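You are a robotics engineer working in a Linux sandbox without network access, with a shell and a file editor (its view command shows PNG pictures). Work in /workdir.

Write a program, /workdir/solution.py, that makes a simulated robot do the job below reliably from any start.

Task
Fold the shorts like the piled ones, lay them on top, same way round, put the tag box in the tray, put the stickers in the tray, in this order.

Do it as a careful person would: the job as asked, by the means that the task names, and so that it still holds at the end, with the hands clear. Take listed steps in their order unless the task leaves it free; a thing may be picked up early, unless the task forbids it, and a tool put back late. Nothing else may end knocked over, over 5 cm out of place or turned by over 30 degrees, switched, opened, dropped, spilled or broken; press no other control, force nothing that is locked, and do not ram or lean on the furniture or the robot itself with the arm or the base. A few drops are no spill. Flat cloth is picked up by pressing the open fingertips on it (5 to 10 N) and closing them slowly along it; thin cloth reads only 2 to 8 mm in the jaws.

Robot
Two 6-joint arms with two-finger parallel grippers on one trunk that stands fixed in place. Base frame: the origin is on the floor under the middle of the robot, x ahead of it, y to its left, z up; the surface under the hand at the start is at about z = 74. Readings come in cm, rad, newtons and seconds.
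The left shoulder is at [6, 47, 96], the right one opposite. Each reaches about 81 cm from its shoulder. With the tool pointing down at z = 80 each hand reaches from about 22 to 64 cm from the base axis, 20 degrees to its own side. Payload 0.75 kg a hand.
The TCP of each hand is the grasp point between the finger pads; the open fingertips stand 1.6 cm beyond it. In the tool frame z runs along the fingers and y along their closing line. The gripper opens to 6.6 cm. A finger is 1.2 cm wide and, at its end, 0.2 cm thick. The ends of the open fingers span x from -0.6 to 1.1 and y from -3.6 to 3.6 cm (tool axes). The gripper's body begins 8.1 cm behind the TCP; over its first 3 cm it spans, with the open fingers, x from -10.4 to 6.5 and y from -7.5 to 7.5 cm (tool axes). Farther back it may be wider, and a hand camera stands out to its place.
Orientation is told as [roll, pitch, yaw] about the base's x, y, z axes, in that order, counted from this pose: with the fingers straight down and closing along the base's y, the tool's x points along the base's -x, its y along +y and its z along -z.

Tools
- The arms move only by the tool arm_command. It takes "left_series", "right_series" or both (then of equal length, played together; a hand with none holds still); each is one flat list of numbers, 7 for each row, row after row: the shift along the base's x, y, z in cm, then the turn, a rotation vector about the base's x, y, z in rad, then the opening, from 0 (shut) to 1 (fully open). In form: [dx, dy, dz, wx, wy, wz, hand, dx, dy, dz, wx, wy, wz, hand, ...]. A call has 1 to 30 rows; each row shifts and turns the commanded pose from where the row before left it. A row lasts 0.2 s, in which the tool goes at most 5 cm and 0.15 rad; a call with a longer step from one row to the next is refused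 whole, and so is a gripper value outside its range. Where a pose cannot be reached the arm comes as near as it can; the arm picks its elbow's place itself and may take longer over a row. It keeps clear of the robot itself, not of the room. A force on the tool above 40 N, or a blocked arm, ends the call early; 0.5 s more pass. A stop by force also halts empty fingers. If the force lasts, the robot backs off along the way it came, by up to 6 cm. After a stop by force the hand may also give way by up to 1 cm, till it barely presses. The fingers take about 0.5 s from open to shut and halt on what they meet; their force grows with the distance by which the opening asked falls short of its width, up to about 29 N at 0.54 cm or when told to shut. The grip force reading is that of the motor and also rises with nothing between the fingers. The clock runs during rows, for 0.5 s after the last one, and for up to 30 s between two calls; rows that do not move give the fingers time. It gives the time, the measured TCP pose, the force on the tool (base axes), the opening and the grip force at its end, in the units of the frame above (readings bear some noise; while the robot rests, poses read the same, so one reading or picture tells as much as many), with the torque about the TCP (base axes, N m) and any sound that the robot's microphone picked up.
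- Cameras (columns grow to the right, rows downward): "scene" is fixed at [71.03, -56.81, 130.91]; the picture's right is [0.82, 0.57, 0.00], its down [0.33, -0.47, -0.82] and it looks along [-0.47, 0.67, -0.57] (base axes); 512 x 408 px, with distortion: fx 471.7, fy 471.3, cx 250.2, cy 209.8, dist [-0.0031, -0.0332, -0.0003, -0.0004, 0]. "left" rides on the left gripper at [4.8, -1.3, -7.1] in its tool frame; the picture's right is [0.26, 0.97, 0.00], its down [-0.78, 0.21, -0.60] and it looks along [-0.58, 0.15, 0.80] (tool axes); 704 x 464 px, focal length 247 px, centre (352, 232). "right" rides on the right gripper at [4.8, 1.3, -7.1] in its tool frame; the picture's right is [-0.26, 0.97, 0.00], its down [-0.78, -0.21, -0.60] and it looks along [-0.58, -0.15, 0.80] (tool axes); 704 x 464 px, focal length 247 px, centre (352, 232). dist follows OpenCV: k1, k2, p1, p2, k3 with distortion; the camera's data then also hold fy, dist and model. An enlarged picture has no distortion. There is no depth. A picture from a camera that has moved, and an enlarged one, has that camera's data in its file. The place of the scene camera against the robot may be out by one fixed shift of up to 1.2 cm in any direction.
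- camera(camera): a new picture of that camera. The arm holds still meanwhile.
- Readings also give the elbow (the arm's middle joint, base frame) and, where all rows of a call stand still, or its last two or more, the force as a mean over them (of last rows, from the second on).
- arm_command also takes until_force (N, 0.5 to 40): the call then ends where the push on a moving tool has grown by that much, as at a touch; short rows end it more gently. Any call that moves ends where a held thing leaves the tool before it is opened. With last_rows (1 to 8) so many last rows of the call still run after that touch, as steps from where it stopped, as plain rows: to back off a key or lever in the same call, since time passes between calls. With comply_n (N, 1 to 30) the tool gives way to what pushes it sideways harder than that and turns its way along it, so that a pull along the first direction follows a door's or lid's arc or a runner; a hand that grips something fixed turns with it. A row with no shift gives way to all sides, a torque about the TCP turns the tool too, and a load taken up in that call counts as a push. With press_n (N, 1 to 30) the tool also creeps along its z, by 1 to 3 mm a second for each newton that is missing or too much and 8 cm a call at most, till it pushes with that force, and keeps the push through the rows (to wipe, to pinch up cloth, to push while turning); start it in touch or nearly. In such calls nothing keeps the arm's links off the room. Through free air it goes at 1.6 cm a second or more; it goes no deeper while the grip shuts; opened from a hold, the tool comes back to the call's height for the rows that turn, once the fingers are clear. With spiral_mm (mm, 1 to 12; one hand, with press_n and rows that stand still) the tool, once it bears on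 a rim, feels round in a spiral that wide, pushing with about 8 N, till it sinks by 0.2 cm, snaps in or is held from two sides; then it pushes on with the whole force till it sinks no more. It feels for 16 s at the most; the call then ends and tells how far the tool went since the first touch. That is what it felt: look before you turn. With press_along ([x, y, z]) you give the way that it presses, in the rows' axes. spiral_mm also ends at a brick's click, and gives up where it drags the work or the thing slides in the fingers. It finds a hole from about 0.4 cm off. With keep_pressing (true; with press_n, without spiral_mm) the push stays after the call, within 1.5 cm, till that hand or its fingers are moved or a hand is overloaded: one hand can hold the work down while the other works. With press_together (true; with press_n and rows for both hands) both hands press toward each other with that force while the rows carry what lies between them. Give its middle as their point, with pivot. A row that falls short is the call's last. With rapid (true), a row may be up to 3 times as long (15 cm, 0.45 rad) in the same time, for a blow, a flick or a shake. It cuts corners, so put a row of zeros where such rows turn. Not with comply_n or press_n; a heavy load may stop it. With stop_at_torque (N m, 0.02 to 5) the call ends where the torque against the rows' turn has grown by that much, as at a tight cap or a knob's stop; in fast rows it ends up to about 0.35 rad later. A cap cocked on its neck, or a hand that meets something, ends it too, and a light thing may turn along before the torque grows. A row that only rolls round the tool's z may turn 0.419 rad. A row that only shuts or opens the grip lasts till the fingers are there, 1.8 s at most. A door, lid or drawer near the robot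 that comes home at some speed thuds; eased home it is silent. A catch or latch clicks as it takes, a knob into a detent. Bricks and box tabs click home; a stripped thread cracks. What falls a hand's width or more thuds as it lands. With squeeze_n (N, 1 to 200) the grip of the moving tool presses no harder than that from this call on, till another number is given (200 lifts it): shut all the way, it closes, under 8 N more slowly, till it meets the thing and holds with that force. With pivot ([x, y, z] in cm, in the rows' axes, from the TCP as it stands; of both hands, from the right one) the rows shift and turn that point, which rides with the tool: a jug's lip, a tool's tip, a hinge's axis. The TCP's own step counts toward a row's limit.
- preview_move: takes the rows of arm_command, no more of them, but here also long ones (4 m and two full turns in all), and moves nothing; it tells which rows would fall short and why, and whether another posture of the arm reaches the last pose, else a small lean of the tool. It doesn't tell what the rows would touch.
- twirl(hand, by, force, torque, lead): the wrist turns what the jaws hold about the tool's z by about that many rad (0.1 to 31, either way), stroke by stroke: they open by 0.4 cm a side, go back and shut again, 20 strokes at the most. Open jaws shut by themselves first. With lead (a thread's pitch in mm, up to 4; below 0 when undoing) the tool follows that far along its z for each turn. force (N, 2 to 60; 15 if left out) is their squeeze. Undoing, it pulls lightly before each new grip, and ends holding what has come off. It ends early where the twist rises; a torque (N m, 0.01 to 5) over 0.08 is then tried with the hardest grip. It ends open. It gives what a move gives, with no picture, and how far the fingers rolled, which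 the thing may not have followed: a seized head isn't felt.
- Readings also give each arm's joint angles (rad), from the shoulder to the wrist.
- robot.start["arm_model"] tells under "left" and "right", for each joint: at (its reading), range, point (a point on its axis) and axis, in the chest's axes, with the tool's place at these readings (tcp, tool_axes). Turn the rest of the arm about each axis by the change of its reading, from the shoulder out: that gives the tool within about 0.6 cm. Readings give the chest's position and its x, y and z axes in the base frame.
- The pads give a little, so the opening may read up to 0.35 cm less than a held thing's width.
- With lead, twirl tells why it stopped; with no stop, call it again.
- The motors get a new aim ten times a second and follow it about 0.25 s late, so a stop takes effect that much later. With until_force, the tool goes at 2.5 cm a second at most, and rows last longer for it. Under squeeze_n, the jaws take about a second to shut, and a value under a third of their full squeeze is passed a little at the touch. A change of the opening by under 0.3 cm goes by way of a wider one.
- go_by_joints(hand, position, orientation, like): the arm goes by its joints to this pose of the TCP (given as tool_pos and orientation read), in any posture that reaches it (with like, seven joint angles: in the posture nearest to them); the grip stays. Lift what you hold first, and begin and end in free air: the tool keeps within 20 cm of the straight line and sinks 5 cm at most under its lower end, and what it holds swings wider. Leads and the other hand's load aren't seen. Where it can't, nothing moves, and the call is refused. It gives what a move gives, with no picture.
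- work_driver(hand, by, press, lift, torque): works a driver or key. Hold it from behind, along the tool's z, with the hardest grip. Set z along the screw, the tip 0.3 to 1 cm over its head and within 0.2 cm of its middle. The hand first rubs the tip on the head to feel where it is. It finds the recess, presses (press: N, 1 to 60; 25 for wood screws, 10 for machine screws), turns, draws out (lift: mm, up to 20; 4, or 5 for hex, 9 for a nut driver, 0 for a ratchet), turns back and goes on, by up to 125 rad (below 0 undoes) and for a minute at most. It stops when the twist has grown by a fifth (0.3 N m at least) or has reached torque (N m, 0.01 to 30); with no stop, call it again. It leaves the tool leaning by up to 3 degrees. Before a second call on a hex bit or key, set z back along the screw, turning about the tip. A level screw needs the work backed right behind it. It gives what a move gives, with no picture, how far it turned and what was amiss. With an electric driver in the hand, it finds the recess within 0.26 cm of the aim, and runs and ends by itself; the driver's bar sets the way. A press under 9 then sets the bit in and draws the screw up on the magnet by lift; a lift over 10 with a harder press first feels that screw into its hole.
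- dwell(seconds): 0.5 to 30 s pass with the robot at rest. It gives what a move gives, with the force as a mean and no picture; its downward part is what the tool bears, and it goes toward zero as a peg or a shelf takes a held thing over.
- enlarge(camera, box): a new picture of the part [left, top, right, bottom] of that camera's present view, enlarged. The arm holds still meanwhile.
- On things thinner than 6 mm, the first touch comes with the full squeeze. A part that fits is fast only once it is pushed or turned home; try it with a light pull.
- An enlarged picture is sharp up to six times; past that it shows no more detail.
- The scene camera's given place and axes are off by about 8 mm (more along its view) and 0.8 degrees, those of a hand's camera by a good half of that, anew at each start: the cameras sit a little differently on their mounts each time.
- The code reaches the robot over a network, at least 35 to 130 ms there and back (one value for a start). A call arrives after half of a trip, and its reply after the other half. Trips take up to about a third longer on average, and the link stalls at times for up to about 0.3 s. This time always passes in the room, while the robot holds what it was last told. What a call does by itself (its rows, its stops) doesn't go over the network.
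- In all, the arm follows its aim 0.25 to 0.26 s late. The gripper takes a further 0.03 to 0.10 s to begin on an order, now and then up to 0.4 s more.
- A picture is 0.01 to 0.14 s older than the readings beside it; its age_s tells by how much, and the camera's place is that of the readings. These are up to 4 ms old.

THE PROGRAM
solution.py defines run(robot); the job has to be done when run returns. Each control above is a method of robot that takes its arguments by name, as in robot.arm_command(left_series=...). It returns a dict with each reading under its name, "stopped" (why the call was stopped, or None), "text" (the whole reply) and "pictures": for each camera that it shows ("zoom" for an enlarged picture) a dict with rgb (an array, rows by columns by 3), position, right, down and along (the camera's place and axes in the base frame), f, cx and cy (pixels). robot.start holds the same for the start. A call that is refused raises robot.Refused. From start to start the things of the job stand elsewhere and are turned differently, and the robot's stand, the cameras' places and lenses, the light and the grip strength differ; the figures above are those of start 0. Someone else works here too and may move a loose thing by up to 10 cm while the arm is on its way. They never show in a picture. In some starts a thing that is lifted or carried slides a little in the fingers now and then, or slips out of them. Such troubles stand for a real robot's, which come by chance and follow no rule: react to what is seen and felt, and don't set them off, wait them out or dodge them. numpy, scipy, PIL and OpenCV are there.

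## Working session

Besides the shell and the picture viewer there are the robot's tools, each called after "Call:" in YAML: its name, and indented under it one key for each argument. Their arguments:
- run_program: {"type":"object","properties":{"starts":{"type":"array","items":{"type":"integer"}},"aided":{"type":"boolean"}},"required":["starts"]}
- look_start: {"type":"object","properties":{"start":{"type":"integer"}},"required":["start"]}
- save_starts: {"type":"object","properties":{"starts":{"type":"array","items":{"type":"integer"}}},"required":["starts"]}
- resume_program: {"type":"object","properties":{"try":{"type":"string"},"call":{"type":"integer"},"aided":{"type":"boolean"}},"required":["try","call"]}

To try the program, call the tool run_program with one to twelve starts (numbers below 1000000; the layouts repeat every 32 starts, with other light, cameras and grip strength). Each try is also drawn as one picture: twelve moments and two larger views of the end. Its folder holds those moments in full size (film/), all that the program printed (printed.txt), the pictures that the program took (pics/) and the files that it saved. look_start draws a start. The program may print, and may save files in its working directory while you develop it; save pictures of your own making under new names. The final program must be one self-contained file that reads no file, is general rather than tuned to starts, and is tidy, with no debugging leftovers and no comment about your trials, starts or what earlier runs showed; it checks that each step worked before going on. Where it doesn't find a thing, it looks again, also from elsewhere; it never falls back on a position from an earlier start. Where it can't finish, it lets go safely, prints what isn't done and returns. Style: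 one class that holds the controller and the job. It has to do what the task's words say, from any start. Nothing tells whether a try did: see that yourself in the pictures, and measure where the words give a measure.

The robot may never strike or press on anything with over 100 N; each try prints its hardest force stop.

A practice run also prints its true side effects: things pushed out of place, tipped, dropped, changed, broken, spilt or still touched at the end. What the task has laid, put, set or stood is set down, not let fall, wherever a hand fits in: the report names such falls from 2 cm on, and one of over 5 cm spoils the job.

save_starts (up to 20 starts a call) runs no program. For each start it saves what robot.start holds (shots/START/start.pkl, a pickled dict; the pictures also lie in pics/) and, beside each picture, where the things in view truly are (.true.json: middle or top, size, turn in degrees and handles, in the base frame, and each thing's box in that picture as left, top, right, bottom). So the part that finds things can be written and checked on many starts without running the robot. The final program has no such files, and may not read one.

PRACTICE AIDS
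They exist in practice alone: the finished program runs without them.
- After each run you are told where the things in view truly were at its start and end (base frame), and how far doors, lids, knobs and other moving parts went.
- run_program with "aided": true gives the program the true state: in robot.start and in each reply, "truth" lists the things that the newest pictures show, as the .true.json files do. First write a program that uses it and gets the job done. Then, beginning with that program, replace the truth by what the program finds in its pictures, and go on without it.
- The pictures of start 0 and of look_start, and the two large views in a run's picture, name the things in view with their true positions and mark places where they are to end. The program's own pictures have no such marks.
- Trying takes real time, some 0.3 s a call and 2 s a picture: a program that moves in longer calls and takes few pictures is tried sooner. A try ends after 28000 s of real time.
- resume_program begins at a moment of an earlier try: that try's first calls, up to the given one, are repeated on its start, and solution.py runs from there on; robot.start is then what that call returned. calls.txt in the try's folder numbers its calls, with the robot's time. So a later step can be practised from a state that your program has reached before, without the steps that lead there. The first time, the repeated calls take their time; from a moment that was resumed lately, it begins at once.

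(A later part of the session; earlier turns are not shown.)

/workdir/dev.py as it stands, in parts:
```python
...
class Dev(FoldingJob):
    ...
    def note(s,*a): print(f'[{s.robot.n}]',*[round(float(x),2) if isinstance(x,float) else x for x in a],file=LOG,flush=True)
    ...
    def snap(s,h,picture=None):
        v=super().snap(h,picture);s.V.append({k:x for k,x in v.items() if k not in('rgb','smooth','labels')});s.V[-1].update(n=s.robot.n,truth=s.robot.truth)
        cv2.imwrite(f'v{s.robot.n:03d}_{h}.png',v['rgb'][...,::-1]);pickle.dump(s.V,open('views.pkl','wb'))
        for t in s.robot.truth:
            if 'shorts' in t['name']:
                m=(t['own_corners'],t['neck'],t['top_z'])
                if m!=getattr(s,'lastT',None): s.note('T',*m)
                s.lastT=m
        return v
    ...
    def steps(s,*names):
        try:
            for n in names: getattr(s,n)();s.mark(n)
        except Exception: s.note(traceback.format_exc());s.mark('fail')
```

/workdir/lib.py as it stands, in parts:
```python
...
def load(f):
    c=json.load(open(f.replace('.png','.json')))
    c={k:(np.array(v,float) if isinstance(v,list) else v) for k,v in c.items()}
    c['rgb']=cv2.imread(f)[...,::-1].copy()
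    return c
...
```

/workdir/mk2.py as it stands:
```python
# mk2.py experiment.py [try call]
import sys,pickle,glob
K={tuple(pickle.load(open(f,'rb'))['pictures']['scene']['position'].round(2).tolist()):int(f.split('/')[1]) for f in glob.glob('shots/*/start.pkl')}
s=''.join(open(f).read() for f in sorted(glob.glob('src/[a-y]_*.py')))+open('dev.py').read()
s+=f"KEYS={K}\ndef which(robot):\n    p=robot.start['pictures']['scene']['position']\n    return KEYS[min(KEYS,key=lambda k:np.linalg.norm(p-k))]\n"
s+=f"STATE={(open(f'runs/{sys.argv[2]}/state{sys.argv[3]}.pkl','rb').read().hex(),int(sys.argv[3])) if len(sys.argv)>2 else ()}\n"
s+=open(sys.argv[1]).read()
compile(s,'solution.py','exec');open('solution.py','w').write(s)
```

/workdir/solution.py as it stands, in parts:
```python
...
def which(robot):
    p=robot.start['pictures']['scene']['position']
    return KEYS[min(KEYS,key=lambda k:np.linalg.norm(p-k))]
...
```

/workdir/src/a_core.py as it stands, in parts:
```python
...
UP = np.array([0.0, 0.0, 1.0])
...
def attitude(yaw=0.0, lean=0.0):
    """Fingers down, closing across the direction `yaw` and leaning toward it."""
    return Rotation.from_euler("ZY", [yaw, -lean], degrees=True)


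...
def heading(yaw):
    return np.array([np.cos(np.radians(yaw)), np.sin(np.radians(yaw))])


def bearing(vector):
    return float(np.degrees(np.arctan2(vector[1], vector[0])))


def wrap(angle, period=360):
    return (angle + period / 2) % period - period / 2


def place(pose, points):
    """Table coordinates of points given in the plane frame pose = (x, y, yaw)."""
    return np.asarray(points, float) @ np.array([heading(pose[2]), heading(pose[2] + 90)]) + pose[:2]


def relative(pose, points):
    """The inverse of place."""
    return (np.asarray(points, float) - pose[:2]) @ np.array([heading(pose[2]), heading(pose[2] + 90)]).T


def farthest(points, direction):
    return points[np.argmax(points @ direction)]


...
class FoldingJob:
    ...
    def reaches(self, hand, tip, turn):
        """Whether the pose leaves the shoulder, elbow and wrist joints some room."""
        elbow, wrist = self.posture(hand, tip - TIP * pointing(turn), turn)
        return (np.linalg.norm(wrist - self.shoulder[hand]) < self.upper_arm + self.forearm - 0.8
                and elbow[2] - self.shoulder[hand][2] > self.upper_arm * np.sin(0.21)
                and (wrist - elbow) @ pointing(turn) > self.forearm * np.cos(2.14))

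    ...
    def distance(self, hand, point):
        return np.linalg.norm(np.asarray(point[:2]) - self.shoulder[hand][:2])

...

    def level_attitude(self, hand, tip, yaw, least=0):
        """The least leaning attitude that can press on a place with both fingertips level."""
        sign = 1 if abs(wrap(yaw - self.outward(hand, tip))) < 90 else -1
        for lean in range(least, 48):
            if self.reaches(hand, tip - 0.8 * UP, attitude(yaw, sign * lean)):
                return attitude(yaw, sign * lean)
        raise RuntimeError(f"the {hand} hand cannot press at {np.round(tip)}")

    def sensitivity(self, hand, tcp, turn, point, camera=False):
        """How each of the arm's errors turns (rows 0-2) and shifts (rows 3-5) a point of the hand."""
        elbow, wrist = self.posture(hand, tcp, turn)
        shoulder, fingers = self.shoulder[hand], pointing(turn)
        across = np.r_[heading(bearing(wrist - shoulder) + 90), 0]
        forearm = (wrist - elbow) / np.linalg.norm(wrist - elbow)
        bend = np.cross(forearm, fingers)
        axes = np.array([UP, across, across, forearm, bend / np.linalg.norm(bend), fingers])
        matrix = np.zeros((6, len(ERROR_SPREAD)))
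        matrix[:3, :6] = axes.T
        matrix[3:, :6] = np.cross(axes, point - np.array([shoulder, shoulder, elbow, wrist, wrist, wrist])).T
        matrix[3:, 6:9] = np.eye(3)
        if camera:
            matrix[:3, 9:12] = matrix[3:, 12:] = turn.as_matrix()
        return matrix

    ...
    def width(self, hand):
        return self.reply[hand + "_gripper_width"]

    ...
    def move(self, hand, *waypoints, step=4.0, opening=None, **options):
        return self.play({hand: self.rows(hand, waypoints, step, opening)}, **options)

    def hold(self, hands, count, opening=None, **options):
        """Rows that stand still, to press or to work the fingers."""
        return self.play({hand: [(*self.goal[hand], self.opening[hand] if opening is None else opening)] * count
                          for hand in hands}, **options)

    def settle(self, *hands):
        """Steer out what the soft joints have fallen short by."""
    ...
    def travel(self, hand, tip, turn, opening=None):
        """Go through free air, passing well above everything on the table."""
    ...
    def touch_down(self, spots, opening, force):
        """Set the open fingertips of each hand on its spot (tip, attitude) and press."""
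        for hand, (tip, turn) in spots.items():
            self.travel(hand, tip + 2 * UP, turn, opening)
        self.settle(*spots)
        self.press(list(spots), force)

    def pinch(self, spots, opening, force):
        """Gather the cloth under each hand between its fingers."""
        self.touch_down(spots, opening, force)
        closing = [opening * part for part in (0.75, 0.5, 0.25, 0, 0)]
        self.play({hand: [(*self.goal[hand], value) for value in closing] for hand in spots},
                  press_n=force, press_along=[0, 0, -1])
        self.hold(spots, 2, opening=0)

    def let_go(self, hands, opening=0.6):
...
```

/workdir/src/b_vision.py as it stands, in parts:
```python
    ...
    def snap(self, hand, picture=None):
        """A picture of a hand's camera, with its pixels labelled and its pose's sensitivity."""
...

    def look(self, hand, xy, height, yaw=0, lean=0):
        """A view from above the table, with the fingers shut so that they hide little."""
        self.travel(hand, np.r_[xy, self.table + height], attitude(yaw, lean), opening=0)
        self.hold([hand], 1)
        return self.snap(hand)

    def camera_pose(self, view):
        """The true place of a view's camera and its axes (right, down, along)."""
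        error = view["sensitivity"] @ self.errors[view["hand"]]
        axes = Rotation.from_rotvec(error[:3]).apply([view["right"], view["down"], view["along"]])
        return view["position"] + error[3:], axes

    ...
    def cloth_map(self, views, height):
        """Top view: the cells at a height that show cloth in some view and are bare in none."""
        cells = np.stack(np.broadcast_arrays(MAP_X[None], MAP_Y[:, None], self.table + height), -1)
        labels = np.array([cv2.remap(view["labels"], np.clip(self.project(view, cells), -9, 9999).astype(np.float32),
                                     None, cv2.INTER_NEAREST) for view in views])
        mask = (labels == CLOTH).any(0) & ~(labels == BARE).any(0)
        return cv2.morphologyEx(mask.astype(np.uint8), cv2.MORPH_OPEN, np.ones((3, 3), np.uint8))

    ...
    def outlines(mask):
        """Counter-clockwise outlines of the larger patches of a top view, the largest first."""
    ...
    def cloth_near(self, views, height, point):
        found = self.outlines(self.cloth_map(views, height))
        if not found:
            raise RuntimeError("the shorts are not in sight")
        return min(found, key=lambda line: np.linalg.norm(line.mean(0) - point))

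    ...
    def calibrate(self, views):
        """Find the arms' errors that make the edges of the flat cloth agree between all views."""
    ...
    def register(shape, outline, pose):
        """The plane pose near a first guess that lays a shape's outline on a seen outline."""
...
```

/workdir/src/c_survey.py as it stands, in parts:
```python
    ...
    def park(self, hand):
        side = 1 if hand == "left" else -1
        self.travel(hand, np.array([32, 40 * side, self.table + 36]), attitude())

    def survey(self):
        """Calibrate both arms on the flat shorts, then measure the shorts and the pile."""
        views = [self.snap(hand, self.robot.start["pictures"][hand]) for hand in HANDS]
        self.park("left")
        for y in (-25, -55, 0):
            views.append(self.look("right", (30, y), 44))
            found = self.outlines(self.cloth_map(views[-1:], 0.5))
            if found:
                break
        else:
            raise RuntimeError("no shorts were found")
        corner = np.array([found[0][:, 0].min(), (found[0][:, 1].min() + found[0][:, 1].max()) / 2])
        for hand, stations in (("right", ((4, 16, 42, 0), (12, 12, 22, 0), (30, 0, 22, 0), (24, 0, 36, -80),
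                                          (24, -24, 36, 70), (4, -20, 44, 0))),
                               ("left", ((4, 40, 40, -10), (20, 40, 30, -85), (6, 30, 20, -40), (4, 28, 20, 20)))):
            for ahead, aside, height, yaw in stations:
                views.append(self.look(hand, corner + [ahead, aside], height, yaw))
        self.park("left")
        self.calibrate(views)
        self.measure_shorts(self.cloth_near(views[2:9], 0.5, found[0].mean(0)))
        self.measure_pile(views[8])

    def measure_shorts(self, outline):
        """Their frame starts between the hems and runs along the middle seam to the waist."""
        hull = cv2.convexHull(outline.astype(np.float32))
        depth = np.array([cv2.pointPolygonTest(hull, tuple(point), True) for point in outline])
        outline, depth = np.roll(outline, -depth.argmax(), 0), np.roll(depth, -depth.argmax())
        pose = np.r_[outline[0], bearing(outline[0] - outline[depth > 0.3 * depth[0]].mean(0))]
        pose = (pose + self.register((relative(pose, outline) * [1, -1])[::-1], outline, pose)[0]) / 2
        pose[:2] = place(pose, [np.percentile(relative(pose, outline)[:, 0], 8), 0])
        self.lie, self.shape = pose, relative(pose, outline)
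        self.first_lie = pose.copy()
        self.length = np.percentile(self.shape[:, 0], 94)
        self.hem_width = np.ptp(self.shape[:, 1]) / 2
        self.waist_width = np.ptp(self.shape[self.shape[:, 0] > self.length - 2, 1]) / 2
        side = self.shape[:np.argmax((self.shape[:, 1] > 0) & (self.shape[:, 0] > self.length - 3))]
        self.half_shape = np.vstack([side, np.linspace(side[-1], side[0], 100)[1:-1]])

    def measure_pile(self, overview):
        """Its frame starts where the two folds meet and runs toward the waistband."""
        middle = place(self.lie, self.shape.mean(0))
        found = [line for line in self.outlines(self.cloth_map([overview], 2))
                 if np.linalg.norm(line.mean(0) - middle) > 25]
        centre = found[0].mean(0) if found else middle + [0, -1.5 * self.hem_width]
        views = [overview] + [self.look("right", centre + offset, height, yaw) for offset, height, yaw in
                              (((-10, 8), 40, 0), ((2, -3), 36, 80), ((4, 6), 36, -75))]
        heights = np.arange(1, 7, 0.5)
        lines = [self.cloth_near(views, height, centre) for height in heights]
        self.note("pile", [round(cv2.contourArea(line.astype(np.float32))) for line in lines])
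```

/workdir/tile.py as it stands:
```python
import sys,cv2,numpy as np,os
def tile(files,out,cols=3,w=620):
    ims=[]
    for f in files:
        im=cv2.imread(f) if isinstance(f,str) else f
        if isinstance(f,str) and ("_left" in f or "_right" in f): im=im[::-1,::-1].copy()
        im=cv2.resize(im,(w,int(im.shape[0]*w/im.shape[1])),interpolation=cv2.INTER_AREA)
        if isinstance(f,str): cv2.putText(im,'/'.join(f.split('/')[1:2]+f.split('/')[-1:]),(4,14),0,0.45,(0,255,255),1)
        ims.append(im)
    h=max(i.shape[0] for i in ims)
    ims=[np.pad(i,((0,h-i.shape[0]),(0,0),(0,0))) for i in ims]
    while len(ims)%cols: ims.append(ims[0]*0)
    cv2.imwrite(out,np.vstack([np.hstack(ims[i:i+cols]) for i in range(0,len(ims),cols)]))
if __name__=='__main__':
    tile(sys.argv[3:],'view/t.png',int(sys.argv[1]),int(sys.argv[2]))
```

Call:
run_program:
  starts: [0,1,2,3,4,5,6,7,8,9,14,28]
  aided: true

```text
start 0: the program ran to its end; ended at 24 s after 19 calls; force stops 0; side effects: none; picture: runs/016_start0/film.png
truly, at the start (base frame, cm): red shorts middle [48.8, -23.0, 74.3], its own corners (two of the hem, then the upper outer ends) [[25.0, 8.7, 74.6], [25.0, -54.7, 74.6], [73.0, -42.8, 74.7], [72.9, -3.5, 75.1]], the middle of its top edge [73.0, -23.0, 74.2], 100% lying open; tag box middle [33.8, 28.2, 75.4], turned 61.0 degrees; order tray top [48.0, 21.0, 74.4], turned -90.0 degrees; stickers middle [29.5, 12.9, 75.3], turned 176.0 degrees; tray middle [48.0, 21.0, 76.0], turned -90.0 degrees
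truly, at the end (base frame, cm): red shorts middle [48.8, -23.0, 74.3], its own corners (two of the hem, then the upper outer ends) [[25.0, 8.7, 74.6], [25.0, -54.7, 74.6], [73.0, -42.8, 74.7], [72.9, -3.5, 75.1]], the middle of its top edge [73.0, -23.0, 74.2], 100% lying open; tag box middle [33.8, 28.2, 75.4], turned 61.0 degrees; order tray top [48.0, 21.0, 74.4], turned -90.0 degrees; stickers middle [29.5, 12.9, 75.3], turned 176.0 degrees; folded red shorts middle [42.5, -72.8, 76.4], turned -95.0 degrees; tray middle [48.0, 21.0, 76.0], turned -90.0 degrees

start 1: the program ran to its end; ended at 49 s after 38 calls; force stops 0; side effects: none; picture: runs/016_start1/film.png
truly, at the start (base frame, cm): red shorts middle [53.8, -28.0, 74.3], its own corners (two of the hem, then the upper outer ends) [[30.0, 3.7, 74.6], [30.0, -59.7, 74.6], [78.0, -47.8, 74.7], [77.9, -8.5, 75.1]], the middle of its top edge [78.0, -28.0, 74.2], 100% lying open; tag box middle [31.6, 14.6, 75.4], turned 27.0 degrees; order tray top [53.0, 16.0, 74.4], turned -90.0 degrees; stickers middle [40.9, 11.5, 75.3], turned 91.0 degrees; tray middle [53.0, 16.0, 76.0], turned -90.0 degrees
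truly, at the end (base frame, cm): red shorts middle [53.8, -28.0, 74.3], its own corners (two of the hem, then the upper outer ends) [[30.0, 3.7, 74.6], [30.0, -59.7, 74.6], [78.0, -47.8, 74.7], [77.9, -8.5, 75.1]], the middle of its top edge [78.0, -28.0, 74.2], 100% lying open; tag box middle [31.6, 14.6, 75.4], turned 27.0 degrees; order tray top [53.0, 16.0, 74.4], turned -90.0 degrees; stickers middle [40.9, 11.5, 75.3], turned 91.0 degrees; folded red shorts middle [52.1, -78.7, 76.4], turned -90.0 degrees

start 2: the program ran to its end; ended at 23 s after 19 calls; force stops 0; side effects: none; picture: runs/016_start2/film.png
truly, at the start (base frame, cm): red shorts middle [53.8, -18.0, 74.3], its own corners (two of the hem, then the upper outer ends) [[30.0, 13.7, 74.6], [30.0, -49.7, 74.6], [78.0, -37.8, 74.7], [77.9, 1.5, 75.1]], the middle of its top edge [78.0, -18.0, 74.2], 100% lying open; tag box middle [37.5, 40.2, 75.4], turned -27.0 degrees; order tray top [53.0, 26.0, 74.4], turned -90.0 degrees; stickers middle [34.8, 24.2, 75.3], turned 170.0 degrees; tray middle [53.0, 26.0, 76.0], turned -90.0 degrees
truly, at the end (base frame, cm): red shorts middle [53.8, -18.0, 74.3], its own corners (two of the hem, then the upper outer ends) [[30.0, 13.7, 74.6], [30.0, -49.7, 74.6], [78.0, -37.8, 74.7], [77.9, 1.5, 75.1]], the middle of its top edge [78.0, -18.0, 74.2], 100% lying open; tag box middle [37.5, 40.2, 75.4], turned -27.0 degrees; order tray top [53.0, 26.0, 74.4], turned -90.0 degrees; stickers middle [34.8, 24.2, 75.3], turned 170.0 degrees; folded red shorts middle [44.0, -67.0, 76.4], turned -90.0 degrees; tray middle [53.0, 26.0, 76.0], turned -90.0 degrees

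start 3: the program ran to its end; ended at 22 s after 19 calls; force stops 0; side effects: none; picture: runs/016_start3/film.png
truly, at the start (base frame, cm): red shorts middle [48.8, -23.0, 74.3], its own corners (two of the hem, then the upper outer ends) [[25.0, 8.7, 74.6], [25.0, -54.7, 74.6], [73.0, -42.8, 74.7], [72.9, -3.5, 75.1]], the middle of its top edge [73.0, -23.0, 74.2], 100% lying open; tag box middle [27.0, 23.7, 75.4], turned -5.0 degrees; order tray top [48.0, 21.0, 74.4], turned -90.0 degrees; stickers middle [26.7, 16.0, 75.3], turned -93.0 degrees; tray middle [48.0, 21.0, 76.0], turned -90.0 degrees
truly, at the end (base frame, cm): red shorts middle [48.8, -23.0, 74.3], its own corners (two of the hem, then the upper outer ends) [[25.0, 8.7, 74.6], [25.0, -54.7, 74.6], [73.0, -42.8, 74.7], [72.9, -3.5, 75.1]], the middle of its top edge [73.0, -23.0, 74.2], 100% lying open; tag box middle [27.0, 23.7, 75.4], turned -5.0 degrees; order tray top [48.0, 21.0, 74.4], turned -90.0 degrees; stickers middle [26.7, 16.0, 75.3], turned -93.0 degrees; folded red shorts middle [40.8, -72.2, 76.4], turned -92.0 degrees; folded red shorts middle [40.0, -73.3, 74.8], turned -94.0 degrees; tray middle [48.0, 21.0, 76.0], turned -90.0 degrees

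start 4: the program ran to its end; ended at 22 s after 19 calls; force stops 0; side effects: none; picture: runs/016_start4/film.png
truly, at the start (base frame, cm): red shorts middle [48.8, -23.0, 74.3], its own corners (two of the hem, then the upper outer ends) [[25.0, 8.7, 74.6], [25.0, -54.7, 74.6], [73.0, -42.8, 74.7], [72.9, -3.5, 75.1]], the middle of its top edge [73.0, -23.0, 74.2], 100% lying open; tag box middle [35.8, 30.0, 75.4], turned 65.0 degrees; order tray top [48.0, 21.0, 74.4], turned -90.0 degrees; stickers middle [33.1, 20.3, 75.3], turned -77.0 degrees; tray middle [48.0, 21.0, 76.0], turned -90.0 degrees
truly, at the end (base frame, cm): red shorts middle [48.8, -23.0, 74.3], its own corners (two of the hem, then the upper outer ends) [[25.0, 8.7, 74.6], [25.0, -54.7, 74.6], [73.0, -42.8, 74.7], [72.9, -3.5, 75.1]], the middle of its top edge [73.0, -23.0, 74.2], 100% lying open; tag box middle [35.8, 30.0, 75.4], turned 65.0 degrees; order tray top [48.0, 21.0, 74.4], turned -90.0 degrees; stickers middle [33.1, 20.3, 75.3], turned -77.0 degrees; folded red shorts middle [45.5, -72.9, 76.4], turned -95.0 degrees; tray middle [48.0, 21.0, 76.0], turned -90.0 degrees; folded red shorts middle [44.7, -73.5, 74.8], turned -98.0 degrees

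start 5: the program ran to its end; ended at 45 s after 38 calls; force stops 0; side effects: none; picture: runs/016_start5/film.png
truly, at the start (base frame, cm): red shorts middle [48.8, -23.0, 74.3], its own corners (two of the hem, then the upper outer ends) [[25.0, 8.7, 74.6], [25.0, -54.7, 74.6], [73.0, -42.8, 74.7], [72.9, -3.5, 75.1]], the middle of its top edge [73.0, -23.0, 74.2], 100% lying open; tag box middle [28.6, 15.2, 75.4], turned -117.0 degrees; order tray top [48.0, 21.0, 74.4], turned -90.0 degrees; stickers middle [33.8, 27.6, 75.3], turned -163.0 degrees; tray middle [48.0, 21.0, 76.0], turned -90.0 degrees
truly, at the end (base frame, cm): red shorts middle [48.8, -23.0, 74.3], its own corners (two of the hem, then the upper outer ends) [[25.0, 8.7, 74.6], [25.0, -54.7, 74.6], [73.0, -42.8, 74.7], [72.9, -3.5, 75.1]], the middle of its top edge [73.0, -23.0, 74.2], 100% lying open; tag box middle [28.6, 15.2, 75.4], turned -117.0 degrees; order tray top [48.0, 21.0, 74.4], turned -90.0 degrees; stickers middle [33.8, 27.6, 75.3], turned -163.0 degrees; folded red shorts middle [43.0, -73.3, 76.4], turned -93.0 degrees; folded red shorts middle [42.1, -74.1, 74.8], turned -96.0 degrees; tray middle [48.0, 21.0, 76.0], turned -90.0 degrees

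start 6: the program ran to its end; ended at 48 s after 38 calls; force stops 0; side effects: none; picture: runs/016_start6/film.png
truly, at the start (base frame, cm): red shorts middle [48.8, -28.0, 74.3], its own corners (two of the hem, then the upper outer ends) [[25.0, 3.7, 74.6], [25.0, -59.7, 74.6], [73.0, -47.8, 74.7], [72.9, -8.5, 75.1]], the middle of its top edge [73.0, -28.0, 74.2], 100% lying open; tag box middle [28.0, 17.7, 75.4], turned -173.0 degrees; order tray top [48.0, 16.0, 74.4], turned -90.0 degrees; stickers middle [27.2, 8.2, 75.3], turned 4.0 degrees; tray middle [48.0, 16.0, 76.0], turned -90.0 degrees
truly, at the end (base frame, cm): red shorts middle [48.8, -28.0, 74.3], its own corners (two of the hem, then the upper outer ends) [[25.0, 3.7, 74.6], [25.0, -59.7, 74.6], [73.0, -47.8, 74.7], [72.9, -8.5, 75.1]], the middle of its top edge [73.0, -28.0, 74.2], 100% lying open; tag box middle [28.0, 17.7, 75.4], turned -173.0 degrees; order tray top [48.0, 16.0, 74.4], turned -90.0 degrees; stickers middle [27.2, 8.2, 75.3], turned 4.0 degrees; folded red shorts middle [41.1, -79.2, 76.4], turned -89.0 degrees; folded red shorts middle [40.4, -80.6, 74.8], turned -91.0 degrees

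start 7: the program ran to its end; ended at 46 s after 38 calls; force stops 0; side effects: none; picture: runs/016_start7/film.png
truly, at the start (base frame, cm): red shorts middle [48.8, -23.0, 74.3], its own corners (two of the hem, then the upper outer ends) [[25.0, 8.7, 74.6], [25.0, -54.7, 74.6], [73.0, -42.8, 74.7], [72.9, -3.5, 75.1]], the middle of its top edge [73.0, -23.0, 74.2], 100% lying open; tag box middle [32.1, 35.7, 75.4], turned -62.0 degrees; order tray top [48.0, 21.0, 74.4], turned -90.0 degrees; stickers middle [34.9, 18.6, 75.3], turned 98.0 degrees; tray middle [48.0, 21.0, 76.0], turned -90.0 degrees
truly, at the end (base frame, cm): red shorts middle [48.8, -23.0, 74.3], its own corners (two of the hem, then the upper outer ends) [[25.0, 8.7, 74.6], [25.0, -54.7, 74.6], [73.0, -42.8, 74.7], [72.9, -3.5, 75.1]], the middle of its top edge [73.0, -23.0, 74.2], 100% lying open; tag box middle [32.1, 35.7, 75.4], turned -62.0 degrees; order tray top [48.0, 21.0, 74.4], turned -90.0 degrees; stickers middle [34.9, 18.6, 75.3], turned 98.0 degrees; folded red shorts middle [42.2, -73.6, 76.4], turned -86.0 degrees; tray middle [48.0, 21.0, 76.0], turned -90.0 degrees; folded red shorts middle [41.6, -74.8, 74.8], turned -89.0 degrees

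start 8: the program ran to its end; ended at 22 s after 19 calls; force stops 0; side effects: none; picture: runs/016_start8/film.png
truly, at the start (base frame, cm): red shorts middle [43.8, -33.0, 74.3], its own corners (two of the hem, then the upper outer ends) [[20.0, -1.3, 74.6], [20.0, -64.7, 74.6], [68.0, -52.8, 74.7], [67.9, -13.5, 75.1]], the middle of its top edge [68.0, -33.0, 74.2], 100% lying open; tag box middle [28.0, 23.1, 75.4], turned 15.0 degrees; order tray top [43.0, 11.0, 74.4], turned -90.0 degrees; stickers middle [24.3, 9.8, 75.3], turned -157.0 degrees; tray middle [43.0, 11.0, 76.0], turned -90.0 degrees
truly, at the end (base frame, cm): red shorts middle [43.8, -33.0, 74.3], its own corners (two of the hem, then the upper outer ends) [[20.0, -1.3, 74.6], [20.0, -64.7, 74.6], [68.0, -52.8, 74.7], [67.9, -13.5, 75.1]], the middle of its top edge [68.0, -33.0, 74.2], 100% lying open; tag box middle [28.0, 23.1, 75.4], turned 15.0 degrees; order tray top [43.0, 11.0, 74.4], turned -90.0 degrees; stickers middle [24.3, 9.8, 75.3], turned -157.0 degrees; folded red shorts middle [35.3, -82.9, 76.4], turned -86.0 degrees; folded red shorts middle [34.7, -84.0, 74.8], turned -89.0 degrees

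start 9: the program ran to its end; ended at 23 s after 19 calls; force stops 0; side effects: none; picture: runs/016_start9/film.png
truly, at the start (base frame, cm): red shorts middle [48.8, -18.0, 74.3], its own corners (two of the hem, then the upper outer ends) [[25.0, 13.7, 74.6], [25.0, -49.7, 74.6], [73.0, -37.8, 74.7], [72.9, 1.5, 75.1]], the middle of its top edge [73.0, -18.0, 74.2], 100% lying open; tag box middle [35.6, 18.3, 75.4], turned -152.0 degrees; order tray top [48.0, 26.0, 74.4], turned -90.0 degrees; stickers middle [25.6, 19.9, 75.3], turned -118.0 degrees; tray middle [48.0, 26.0, 76.0], turned -90.0 degrees
truly, at the end (base frame, cm): red shorts middle [48.8, -18.0, 74.3], its own corners (two of the hem, then the upper outer ends) [[25.0, 13.7, 74.6], [25.0, -49.7, 74.6], [73.0, -37.8, 74.7], [72.9, 1.5, 75.1]], the middle of its top edge [73.0, -18.0, 74.2], 100% lying open; tag box middle [35.6, 18.3, 75.4], turned -152.0 degrees; order tray top [48.0, 26.0, 74.4], turned -90.0 degrees; stickers middle [25.6, 19.9, 75.3], turned -118.0 degrees; tray middle [48.0, 26.0, 76.0], turned -90.0 degrees; folded red shorts middle [44.9, -67.6, 76.4], turned -93.0 degrees; folded red shorts middle [44.0, -68.5, 74.8], turned -95.0 degrees

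start 14: the program ran to its end; ended at 22 s after 19 calls; force stops 0; side effects: none; picture: runs/016_start14/film.png
truly, at the start (base frame, cm): red shorts middle [48.8, -38.0, 74.3], its own corners (two of the hem, then the upper outer ends) [[25.0, -6.3, 74.6], [25.0, -69.7, 74.6], [73.0, -57.8, 74.7], [72.9, -18.5, 75.1]], the middle of its top edge [73.0, -38.0, 74.2], 100% lying open; tag box middle [33.0, 21.7, 75.4], turned 142.0 degrees; order tray top [48.0, 6.0, 74.4], turned -90.0 degrees; stickers middle [34.6, -0.9, 75.3], turned 122.0 degrees; tray middle [48.0, 6.0, 76.0], turned -90.0 degrees
truly, at the end (base frame, cm): red shorts middle [48.8, -38.0, 74.3], its own corners (two of the hem, then the upper outer ends) [[25.0, -6.3, 74.6], [25.0, -69.7, 74.6], [73.0, -57.8, 74.7], [72.9, -18.5, 75.1]], the middle of its top edge [73.0, -38.0, 74.2], 100% lying open; tag box middle [33.0, 21.7, 75.4], turned 142.0 degrees; order tray top [48.0, 6.0, 74.4], turned -90.0 degrees; stickers middle [34.6, -0.9, 75.3], turned 122.0 degrees; folded red shorts middle [42.7, -87.4, 76.4], turned -82.0 degrees; folded red shorts middle [42.3, -88.3, 74.8], turned -85.0 degrees

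start 28: the program ran to its end; ended at 22 s after 19 calls; force stops 0; side effects: none; picture: runs/016_start28/film.png
truly, at the start (base frame, cm): red shorts middle [43.8, -18.0, 74.3], its own corners (two of the hem, then the upper outer ends) [[20.0, 13.7, 74.6], [20.0, -49.7, 74.6], [68.0, -37.8, 74.7], [67.9, 1.5, 75.0]], the middle of its top edge [68.0, -18.0, 74.2], 100% lying open; tag box middle [23.8, 18.0, 75.4], turned -86.0 degrees; order tray top [43.0, 26.0, 74.4], turned -90.0 degrees; stickers middle [27.6, 40.4, 75.3], turned 147.0 degrees; tray middle [43.0, 26.0, 76.0], turned -90.0 degrees
truly, at the end (base frame, cm): red shorts middle [43.8, -18.0, 74.3], its own corners (two of the hem, then the upper outer ends) [[20.0, 13.7, 74.6], [20.0, -49.7, 74.6], [68.0, -37.8, 74.7], [67.9, 1.5, 75.0]], the middle of its top edge [68.0, -18.0, 74.2], 100% lying open; tag box middle [23.8, 18.0, 75.4], turned -86.0 degrees; order tray top [43.0, 26.0, 74.4], turned -90.0 degrees; stickers middle [27.6, 40.4, 75.3], turned 147.0 degrees; tray middle [43.0, 26.0, 76.0], turned -90.0 degrees; folded red shorts middle [37.6, -66.6, 76.4], turned -90.0 degrees
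```

```bash
cd /workdir; cat runs/016_start0/log.txt | cut -c1-200 | tail -16; grep -v "  \. " runs/016_start{1,5,6,7}/log.txt | cut -c1-220; python3 - <<'E'
import pickle
V=pickle.load(open('/workdir/runs/016_start7/views.pkl','rb'))
for t in V[-1]['truth']: print(t)
E
```

```text
[19] Traceback (most recent call last):
  File "solution.py", line 488, in steps
    for n in names: getattr(s,n)();s.mark(n)
                    ~~~~~~~~~~~~^^
  File "solution.py", line 415, in survey
    views.append(self.look(hand, corner + [ahead, aside], height, yaw))
                 ~~~~~~~~~^^^^^^^^^^^^^^^^^^^^^^^^^^^^^^^^^^^^^^^^^^^^
  File "solution.py", line 286, in look
    return self.snap(hand)
           ~~~~~~~~~^^^^^^
  File "solution.py", line 480, in snap
    m=(t['own_corners'],t['neck'],t['top_z'])
       ~^^^^^^^^^^^^^^^
KeyError: 'own_corners'

[19] ===== fail 23.5
runs/016_start1/log.txt:[0] T [[30.0, 3.7, 74.6], [30.0, -59.7, 74.6], [78.0, -47.8, 74.7], [77.9, -8.5, 75.1]] [78.0, -28.0, 74.2] 75.8
runs/016_start1/log.txt:[35] cal 0.06 14288 [array([-1.3,  0.2,  0.2,  4.7, -0.1,  0.4]), array([ 1.1, -0. ,  0.3, -4.1, -0.2,  0.9])]
runs/016_start1/log.txt:[38] Traceback (most recent call last):
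runs/016_start1/log.txt:  File "solution.py", line 488, in steps
runs/016_start1/log.txt:    for n in names: getattr(s,n)();s.mark(n)
runs/016_start1/log.txt:                    ~~~~~~~~~~~~^^
runs/016_start1/log.txt:  File "solution.py", line 419, in survey
runs/016_start1/log.txt:    self.measure_pile(views[8])
runs/016_start1/log.txt:    ~~~~~~~~~~~~~~~~~^^^^^^^^^^
runs/016_start1/log.txt:  File "solution.py", line 443, in measure_pile
runs/016_start1/log.txt:    views = [overview] + [self.look("right", centre + offset, height, yaw) for offset, height, yaw in
runs/016_start1/log.txt:                          ~~~~~~~~~^^^^^^^^^^^^^^^^^^^^^^^^^^^^^^^^^^^^^^^
runs/016_start1/log.txt:  File "solution.py", line 286, in look
runs/016_start1/log.txt:    return self.snap(hand)
runs/016_start1/log.txt:           ~~~~~~~~~^^^^^^
runs/016_start1/log.txt:  File "solution.py", line 480, in snap
runs/016_start1/log.txt:    m=(t['own_corners'],t['neck'],t['top_z'])
runs/016_start1/log.txt:       ~^^^^^^^^^^^^^^^
runs/016_start1/log.txt:KeyError: 'own_corners'
runs/016_start1/log.txt:
runs/016_start1/log.txt:[38] ===== fail 48.6
runs/016_start5/log.txt:[0] T [[25.0, 8.7, 74.6], [25.0, -54.7, 74.6], [73.0, -42.8, 74.7], [72.9, -3.5, 75.1]] [73.0, -23.0, 74.2] 75.8
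runs/016_start5/log.txt:[35] cal 0.06 11393 [array([-0.2, -0. , -0.1,  1.8,  2.2, -1.9]), array([ 0.6,  0.1, -0. , -2.9,  2. , -2.6])]
runs/016_start5/log.txt:[38] Traceback (most recent call last):
runs/016_start5/log.txt:  File "solution.py", line 488, in steps
runs/016_start5/log.txt:    for n in names: getattr(s,n)();s.mark(n)
runs/016_start5/log.txt:                    ~~~~~~~~~~~~^^
runs/016_start5/log.txt:  File "solution.py", line 419, in survey
runs/016_start5/log.txt:    self.measure_pile(views[8])
runs/016_start5/log.txt:    ~~~~~~~~~~~~~~~~~^^^^^^^^^^
runs/016_start5/log.txt:  File "solution.py", line 443, in measure_pile
runs/016_start5/log.txt:    views = [overview] + [self.look("right", centre + offset, height, yaw) for offset, height, yaw in
runs/016_start5/log.txt:                          ~~~~~~~~~^^^^^^^^^^^^^^^^^^^^^^^^^^^^^^^^^^^^^^^
runs/016_start5/log.txt:  File "solution.py", line 286, in look
runs/016_start5/log.txt:    return self.snap(hand)
runs/016_start5/log.txt:           ~~~~~~~~~^^^^^^
runs/016_start5/log.txt:  File "solution.py", line 480, in snap
runs/016_start5/log.txt:    m=(t['own_corners'],t['neck'],t['top_z'])
runs/016_start5/log.txt:       ~^^^^^^^^^^^^^^^
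runs/016_start5/log.txt:KeyError: 'own_corners'
runs/016_start5/log.txt:
runs/016_start5/log.txt:[38] ===== fail 45.2
runs/016_start6/log.txt:[0] T [[25.0, 3.7, 74.6], [25.0, -59.7, 74.6], [73.0, -47.8, 74.7], [72.9, -8.5, 75.1]] [73.0, -28.0, 74.2] 75.8
runs/016_start6/log.txt:[35] cal 0.07 15085 [array([-0.4, -0.3, -0.3, -0.6, -0.3,  2.9]), array([ 0.1,  0.2,  0.2, -2.5,  1.9,  2.5])]
runs/016_start6/log.txt:[38] Traceback (most recent call last):
runs/016_start6/log.txt:  File "solution.py", line 488, in steps
runs/016_start6/log.txt:    for n in names: getattr(s,n)();s.mark(n)
runs/016_start6/log.txt:                    ~~~~~~~~~~~~^^
runs/016_start6/log.txt:  File "solution.py", line 419, in survey
runs/016_start6/log.txt:    self.measure_pile(views[8])
runs/016_start6/log.txt:    ~~~~~~~~~~~~~~~~~^^^^^^^^^^
runs/016_start6/log.txt:  File "solution.py", line 443, in measure_pile
runs/016_start6/log.txt:    views = [overview] + [self.look("right", centre + offset, height, yaw) for offset, height, yaw in
runs/016_start6/log.txt:                          ~~~~~~~~~^^^^^^^^^^^^^^^^^^^^^^^^^^^^^^^^^^^^^^^
runs/016_start6/log.txt:  File "solution.py", line 286, in look
runs/016_start6/log.txt:    return self.snap(hand)
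runs/016_start6/log.txt:           ~~~~~~~~~^^^^^^
runs/016_start6/log.txt:  File "solution.py", line 480, in snap
runs/016_start6/log.txt:    m=(t['own_corners'],t['neck'],t['top_z'])
runs/016_start6/log.txt:       ~^^^^^^^^^^^^^^^
runs/016_start6/log.txt:KeyError: 'own_corners'
runs/016_start6/log.txt:
runs/016_start6/log.txt:[38] ===== fail 47.9
runs/016_start7/log.txt:[0] T [[25.0, 8.7, 74.6], [25.0, -54.7, 74.6], [73.0, -42.8, 74.7], [72.9, -3.5, 75.1]] [73.0, -23.0, 74.2] 75.8
runs/016_start7/log.txt:[35] cal 0.08 13690 [array([-1. ,  0.1, -0.1,  3.1, -0.9, -0.4]), array([ 0.2,  0.4,  0.6, -2. ,  0.4, -0.6])]
runs/016_start7/log.txt:[38] Traceback (most recent call last):
runs/016_start7/log.txt:  File "solution.py", line 488, in steps
runs/016_start7/log.txt:    for n in names: getattr(s,n)();s.mark(n)
runs/016_start7/log.txt:                    ~~~~~~~~~~~~^^
runs/016_start7/log.txt:  File "solution.py", line 419, in survey
runs/016_start7/log.txt:    self.measure_pile(views[8])
runs/016_start7/log.txt:    ~~~~~~~~~~~~~~~~~^^^^^^^^^^
runs/016_start7/log.txt:  File "solution.py", line 443, in measure_pile
runs/016_start7/log.txt:    views = [overview] + [self.look("right", centre + offset, height, yaw) for offset, height, yaw in
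runs/016_start7/log.txt:                          ~~~~~~~~~^^^^^^^^^^^^^^^^^^^^^^^^^^^^^^^^^^^^^^^
runs/016_start7/log.txt:  File "solution.py", line 286, in look
runs/016_start7/log.txt:    return self.snap(hand)
runs/016_start7/log.txt:           ~~~~~~~~~^^^^^^
runs/016_start7/log.txt:  File "solution.py", line 480, in snap
runs/016_start7/log.txt:    m=(t['own_corners'],t['neck'],t['top_z'])
runs/016_start7/log.txt:       ~^^^^^^^^^^^^^^^
runs/016_start7/log.txt:KeyError: 'own_corners'
runs/016_start7/log.txt:
runs/016_start7/log.txt:[38] ===== fail 45.6
{'name': 'red shorts', 'centre': [48.8, -23.0, 74.3], 'corners': [[72.9, -3.5, 75.1], [25.0, 8.7, 74.6], [25.0, -54.7, 74.6], [73.0, -42.8, 74.7]], 'top_z': 75.8, 'own_corners': [[25.0, 8.7, 74.6], [25.0, -54.7, 74.6], [73.0, -42.8, 74.7], [72.9, -3.5, 75.1]], 'lies_open': 1.0, 'neck': [73.0, -23.0, 74.2]}
{'name': 'tag box', 'centre': [32.1, 35.7, 75.4], 'size': [7.0, 4.5, 2.8], 'yaw': -62.0, 'tilt': 0, 'foot_top_z': [74.0, 76.8]}
{'name': 'order tray', 'top': [48.0, 21.0, 74.4], 'size': [15.4, 12.4], 'yaw': -90.0}
{'name': 'stickers', 'centre': [34.9, 18.6, 75.3], 'size': [5.4, 5.4, 2.6], 'yaw': 98.0, 'tilt': 0, 'foot_top_z': [74.0, 76.6]}
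{'name': 'folded red shorts', 'centre': [42.2, -73.6, 76.4], 'size': [31.7, 27.8, 1.6], 'yaw': -86.0, 'tilt': 0, 'foot_top_z': [75.6, 77.2]}
{'name': 'tray', 'centre': [48.0, 21.0, 76.0], 'size': [16.0, 13.0, 4.0], 'yaw': -90.0, 'tilt': 0, 'foot_top_z': [74.0, 78.0]}
{'name': 'folded red shorts', 'centre': [41.6, -74.8, 74.8], 'size': [31.7, 27.8, 1.6], 'yaw': -89.0, 'tilt': 0, 'foot_top_z': [73.7, 75.8]}
```

```bash
cd /workdir && sed -i "s/if 'shorts' in t\['name'\]:/if 'own_corners' in t:/" dev.py && python3 tile.py 4 440 $(ls runs/016_start1/v0*.png | grep -v v000)
```

```text
(no output)
```

View /workdir/view/t.png

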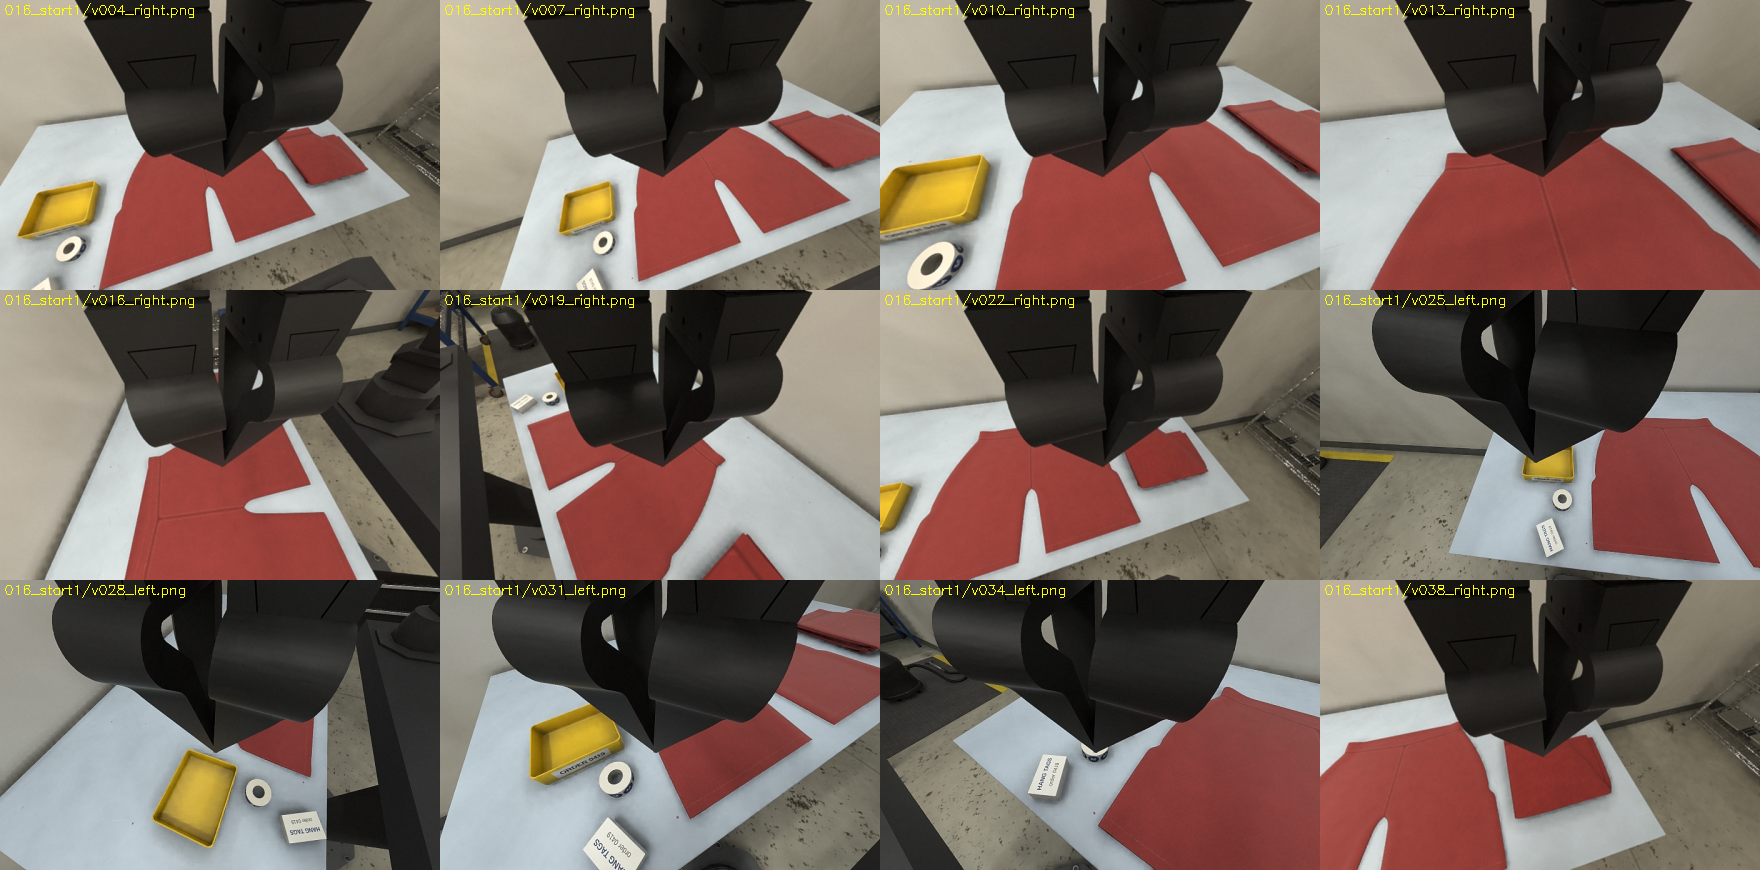

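```bash
cd /workdir && python3 - <<'E'
s=open('src/b_vision.py').read()
a=s.index('    def look(');b=s.index('    def camera_pose')
s=s[:a]+'''    def look(self, hand, xy, height, yaw=0):
        """Two views from above the table: the open fingers show what the shut ones hide."""
        self.travel(hand, np.r_[xy, self.table + height], attitude(yaw), opening=0)
        views = [self.snap(hand)]
        self.hold([hand], 1, opening=1)
        return views + [self.snap(hand)]

    def watch(self, centre):
        """Views that together show a garment around a place."""
        return self.look("right", centre + [2, -10], 36, 75) + self.look("right", centre + [-12, 4], 42)

'''+s[b:]
open('src/b_vision.py','w').write(s)
s=open('src/c_survey.py').read()
s=s.replace('views.append(self.look("right", (30, y), 44))','views += self.look("right", (30, y), 44)').replace('views[-1:]','views[-2:]')
a=s.index('        for hand, stations');b=s.index('    def measure_shorts')
s=s[:a]+'''        stations = {"right": ((12, 12, 22, 0), (30, 0, 22, 0), (24, 0, 36, -80), (24, -20, 36, 70), (8, -24, 44, 0)),
                    "left": ((4, 30, 40, 0), (20, 26, 32, -85), (8, 26, 20, -30))}
        seen = {hand: [view for ahead, aside, height, yaw in places
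                       for view in self.look(hand, corner + [ahead, aside], height, yaw)]
                for hand, places in stations.items()}
        self.park("left")
        self.calibrate(views + seen["right"] + seen["left"])
        self.measure_shorts(self.cloth_near(views[2:] + seen["right"], 0.5, found[0].mean(0)))
        self.measure_pile(seen["right"][-2:])

'''+s[b:]
a=s.index('        found = [line for line in self.outlines(self.cloth_map([overview], 2))')
s=s[:a]+'''        found = [line for line in self.outlines(self.cloth_map(overview, 2))
                 if np.linalg.norm(line.mean(0) - middle) > 25]
        centre = found[0].mean(0) if found else middle + [0, -1.5 * self.hem_width]
        views = overview + self.watch(centre)
        self.pile_height = 3.2
        outline = self.cloth_near(views, self.pile_height, centre)
        self.pile, self.pile_size = self.boxed(outline)
        self.pile_shape = relative(self.pile, outline)
        self.note("shorts", self.lie, self.length, self.hem_width, self.waist_width, "pile", self.pile, self.pile_size)

    @staticmethod
    def boxed(outline):
        """The middle and turn of the smallest rectangle round an outline, and its length and width."""
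        middle, _, angle = cv2.minAreaRect(outline.astype(np.float32))
        pose = np.r_[middle, wrap(angle, 90)]
        return pose, np.ptp(relative(pose, outline), axis=0)

'''
open('src/c_survey.py','w').write(s)
s=open('src/a_core.py').read()
a=s.index('    def level_attitude');b=s.index('    def sensitivity')
s=s[:a]+'''    def level_lean(self, hand, tip, yaw):
        """The least lean that lets a hand press on a place with both fingertips level."""
        sign = 1 if abs(wrap(yaw - self.outward(hand, tip))) < 90 else -1
        for lean in range(48):
            if self.reaches(hand, tip - 0.8 * UP, attitude(yaw, sign * lean)):
                return sign * lean
        raise RuntimeError(f"the {hand} hand cannot press at {np.round(tip)}")

    def spot(self, hand, xy, height, yaw):
        tip = np.r_[xy, self.table + height]
        return tip, attitude(yaw, self.level_lean(hand, tip, yaw))

'''+s[b:]
open('src/a_core.py','w').write(s)
E
cat > src/d_fold.py <<'E'
    # ------------------------------------------------------------------ folding

    def slide(self, pose, target, point, height):
        """Press on a point of the garment's frame and draw the whole garment from pose to target."""
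        ends = [np.r_[place(frame, point), self.table + height] for frame in (pose, target)]
        outward = self.outward("right", max(ends, key=lambda tip: self.distance("right", tip)))
        yaws = outward + np.array([-0.5, 0.5]) * wrap(target[2] - pose[2])
        lean = max(self.level_lean("right", tip, yaw) for tip, yaw in zip(ends, yaws))
        self.touch_down({"right": (ends[0], attitude(yaws[0], lean))}, 1, 4)
        wanted = self.pose("right")[0] + ends[1] - ends[0]
        for _ in range(3):
            lacking = (wanted - self.pose("right")[0]) * [1, 1, 0]
            if np.linalg.norm(lacking) < 0.3:
                break
            self.move("right", (self.goal["right"][0] + lacking, attitude(yaws[1], lean)), step=1.5,
                      press_n=4, press_along=[0, 0, -1])
        self.let_go(["right"], 1)

    def swing_over(self, end, end_yaw, rise, bulge=(0, 0)):
        """Carry the pinched corner over in a low arc and lay it down."""
        start, turn = self.goal["right"]
        end, end_turn = self.spot("right", end, 2, end_yaw)
        swing = (end_turn * turn.inv()).as_rotvec()
        way = [(start + (end - start) * (1 - np.cos(angle)) / 2 + np.r_[bulge, rise] * np.sin(angle),
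                Rotation.from_rotvec(swing * angle / np.pi) * turn) for angle in np.linspace(0, np.pi, 21)[1:]]
        self.move("right", *way[:17], step=3)
        self.snap("right")
        self.move("right", *way[17:], step=3)
        self.settle("right")
        self.snap("right")
        self.let_go(["right"])

    def bring_waist_near(self):
        corner = [self.length - 2.5, self.waist_width - 1.2]
        target = self.lie.copy()
        while self.distance("right", place(target, corner)) > 70.5:
            target[0] -= 0.5
        if target[0] < self.lie[0] - 0.6:
            self.slide(self.lie, target, [0.56 * self.length, 0], 0.4)
            centre = place(target, [0.6 * self.length, 0])
            outline = self.cloth_near(self.watch(centre), 0.5, centre)
            self.lie = self.register(self.shape, outline[outline[:, 0] > self.first_lie[0] + 2], target)[0]
            self.note("near", target, self.lie)

    def fold_waist(self):
        corner = place(self.lie, [self.length - 2.5, self.waist_width - 1.2])
        yaw = self.P.get("byaw", 25)
        self.pinch({"right": self.spot("right", corner, 0.5, self.lie[2] + yaw)}, 0.65, 6)
        self.swing_over(place(self.lie, [self.length - 1.5, 0.2 - self.waist_width]), self.lie[2] + self.P.get("bend", -yaw), 15, (-2, 0))
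        self.find_right_half()

    def find_right_half(self):
        centre = place(self.lie, [0.55 * self.length, -5])
        self.outline = self.cloth_near(self.watch(centre), 0.5, centre)
        own = relative(self.lie, self.outline)
        lower = (own[:, 1] < -8) & (own[:, 0] < self.length - 8) & (self.outline[:, 0] > self.first_lie[0] - 1)
        self.lie = self.register(self.shape, self.outline[lower], self.lie)[0]
        self.note("half", self.lie, place(self.lie, [[0, -self.hem_width], [self.length, -self.waist_width]]).ravel(), "A", farthest(self.outline, heading(self.lie[2] + 90)))

    def bring_hem_back(self):
        target = np.r_[max(self.first_lie[0], 25), self.first_lie[1] + 1, 0]
        if target[0] > self.lie[0] + 1.5:
            self.slide(self.lie, target, [0.7 * self.length, -8], 1)
            self.lie = target
            self.find_right_half()

    def fold_leg(self):
        tip = farthest(self.outline, heading(self.lie[2] + 90))
        edge = bearing(place(self.lie, [self.length, -self.waist_width]) - tip)
        end_edge = self.lie[2] + bearing([self.length, self.hem_width - self.waist_width])
        corner = place(np.r_[tip, edge], [2, -1.5])
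        yaw = self.P.get("ayaw", 20)
        self.pinch({"right": self.spot("right", corner, 0.4, yaw)}, 0.65, 6)
        self.swing_over(place(self.lie, [1.5, 0.5 - self.hem_width]), edge + end_edge - yaw, self.P.get("arise", 12))
        self.find_half()

    def find_half(self):
        centre = place(self.lie, self.half_shape.mean(0))
        self.outline = self.cloth_near(self.watch(centre), 1.2, centre)
        self.lie, misses = self.register(self.half_shape, self.outline, self.lie)
        self.note("folded half", self.lie, np.percentile(misses, [0, 5, 50, 95, 100]))

E
cat > x2.py <<'E'
def run(robot):
    j=Dev(robot);k=which(robot)
    j.P={0:{},2:{},1:{},28:{},8:dict(ayaw=-60,byaw=15,bend=15),14:dict(ayaw=-60),26:{},10:dict(ayaw=-20),12:dict(arise=8),6:dict(bend=10)}[k]
    j.steps('survey','bring_waist_near','fold_waist','bring_hem_back','fold_leg')
E
python3 mk2.py x2.py
```

```text
(no output)
```

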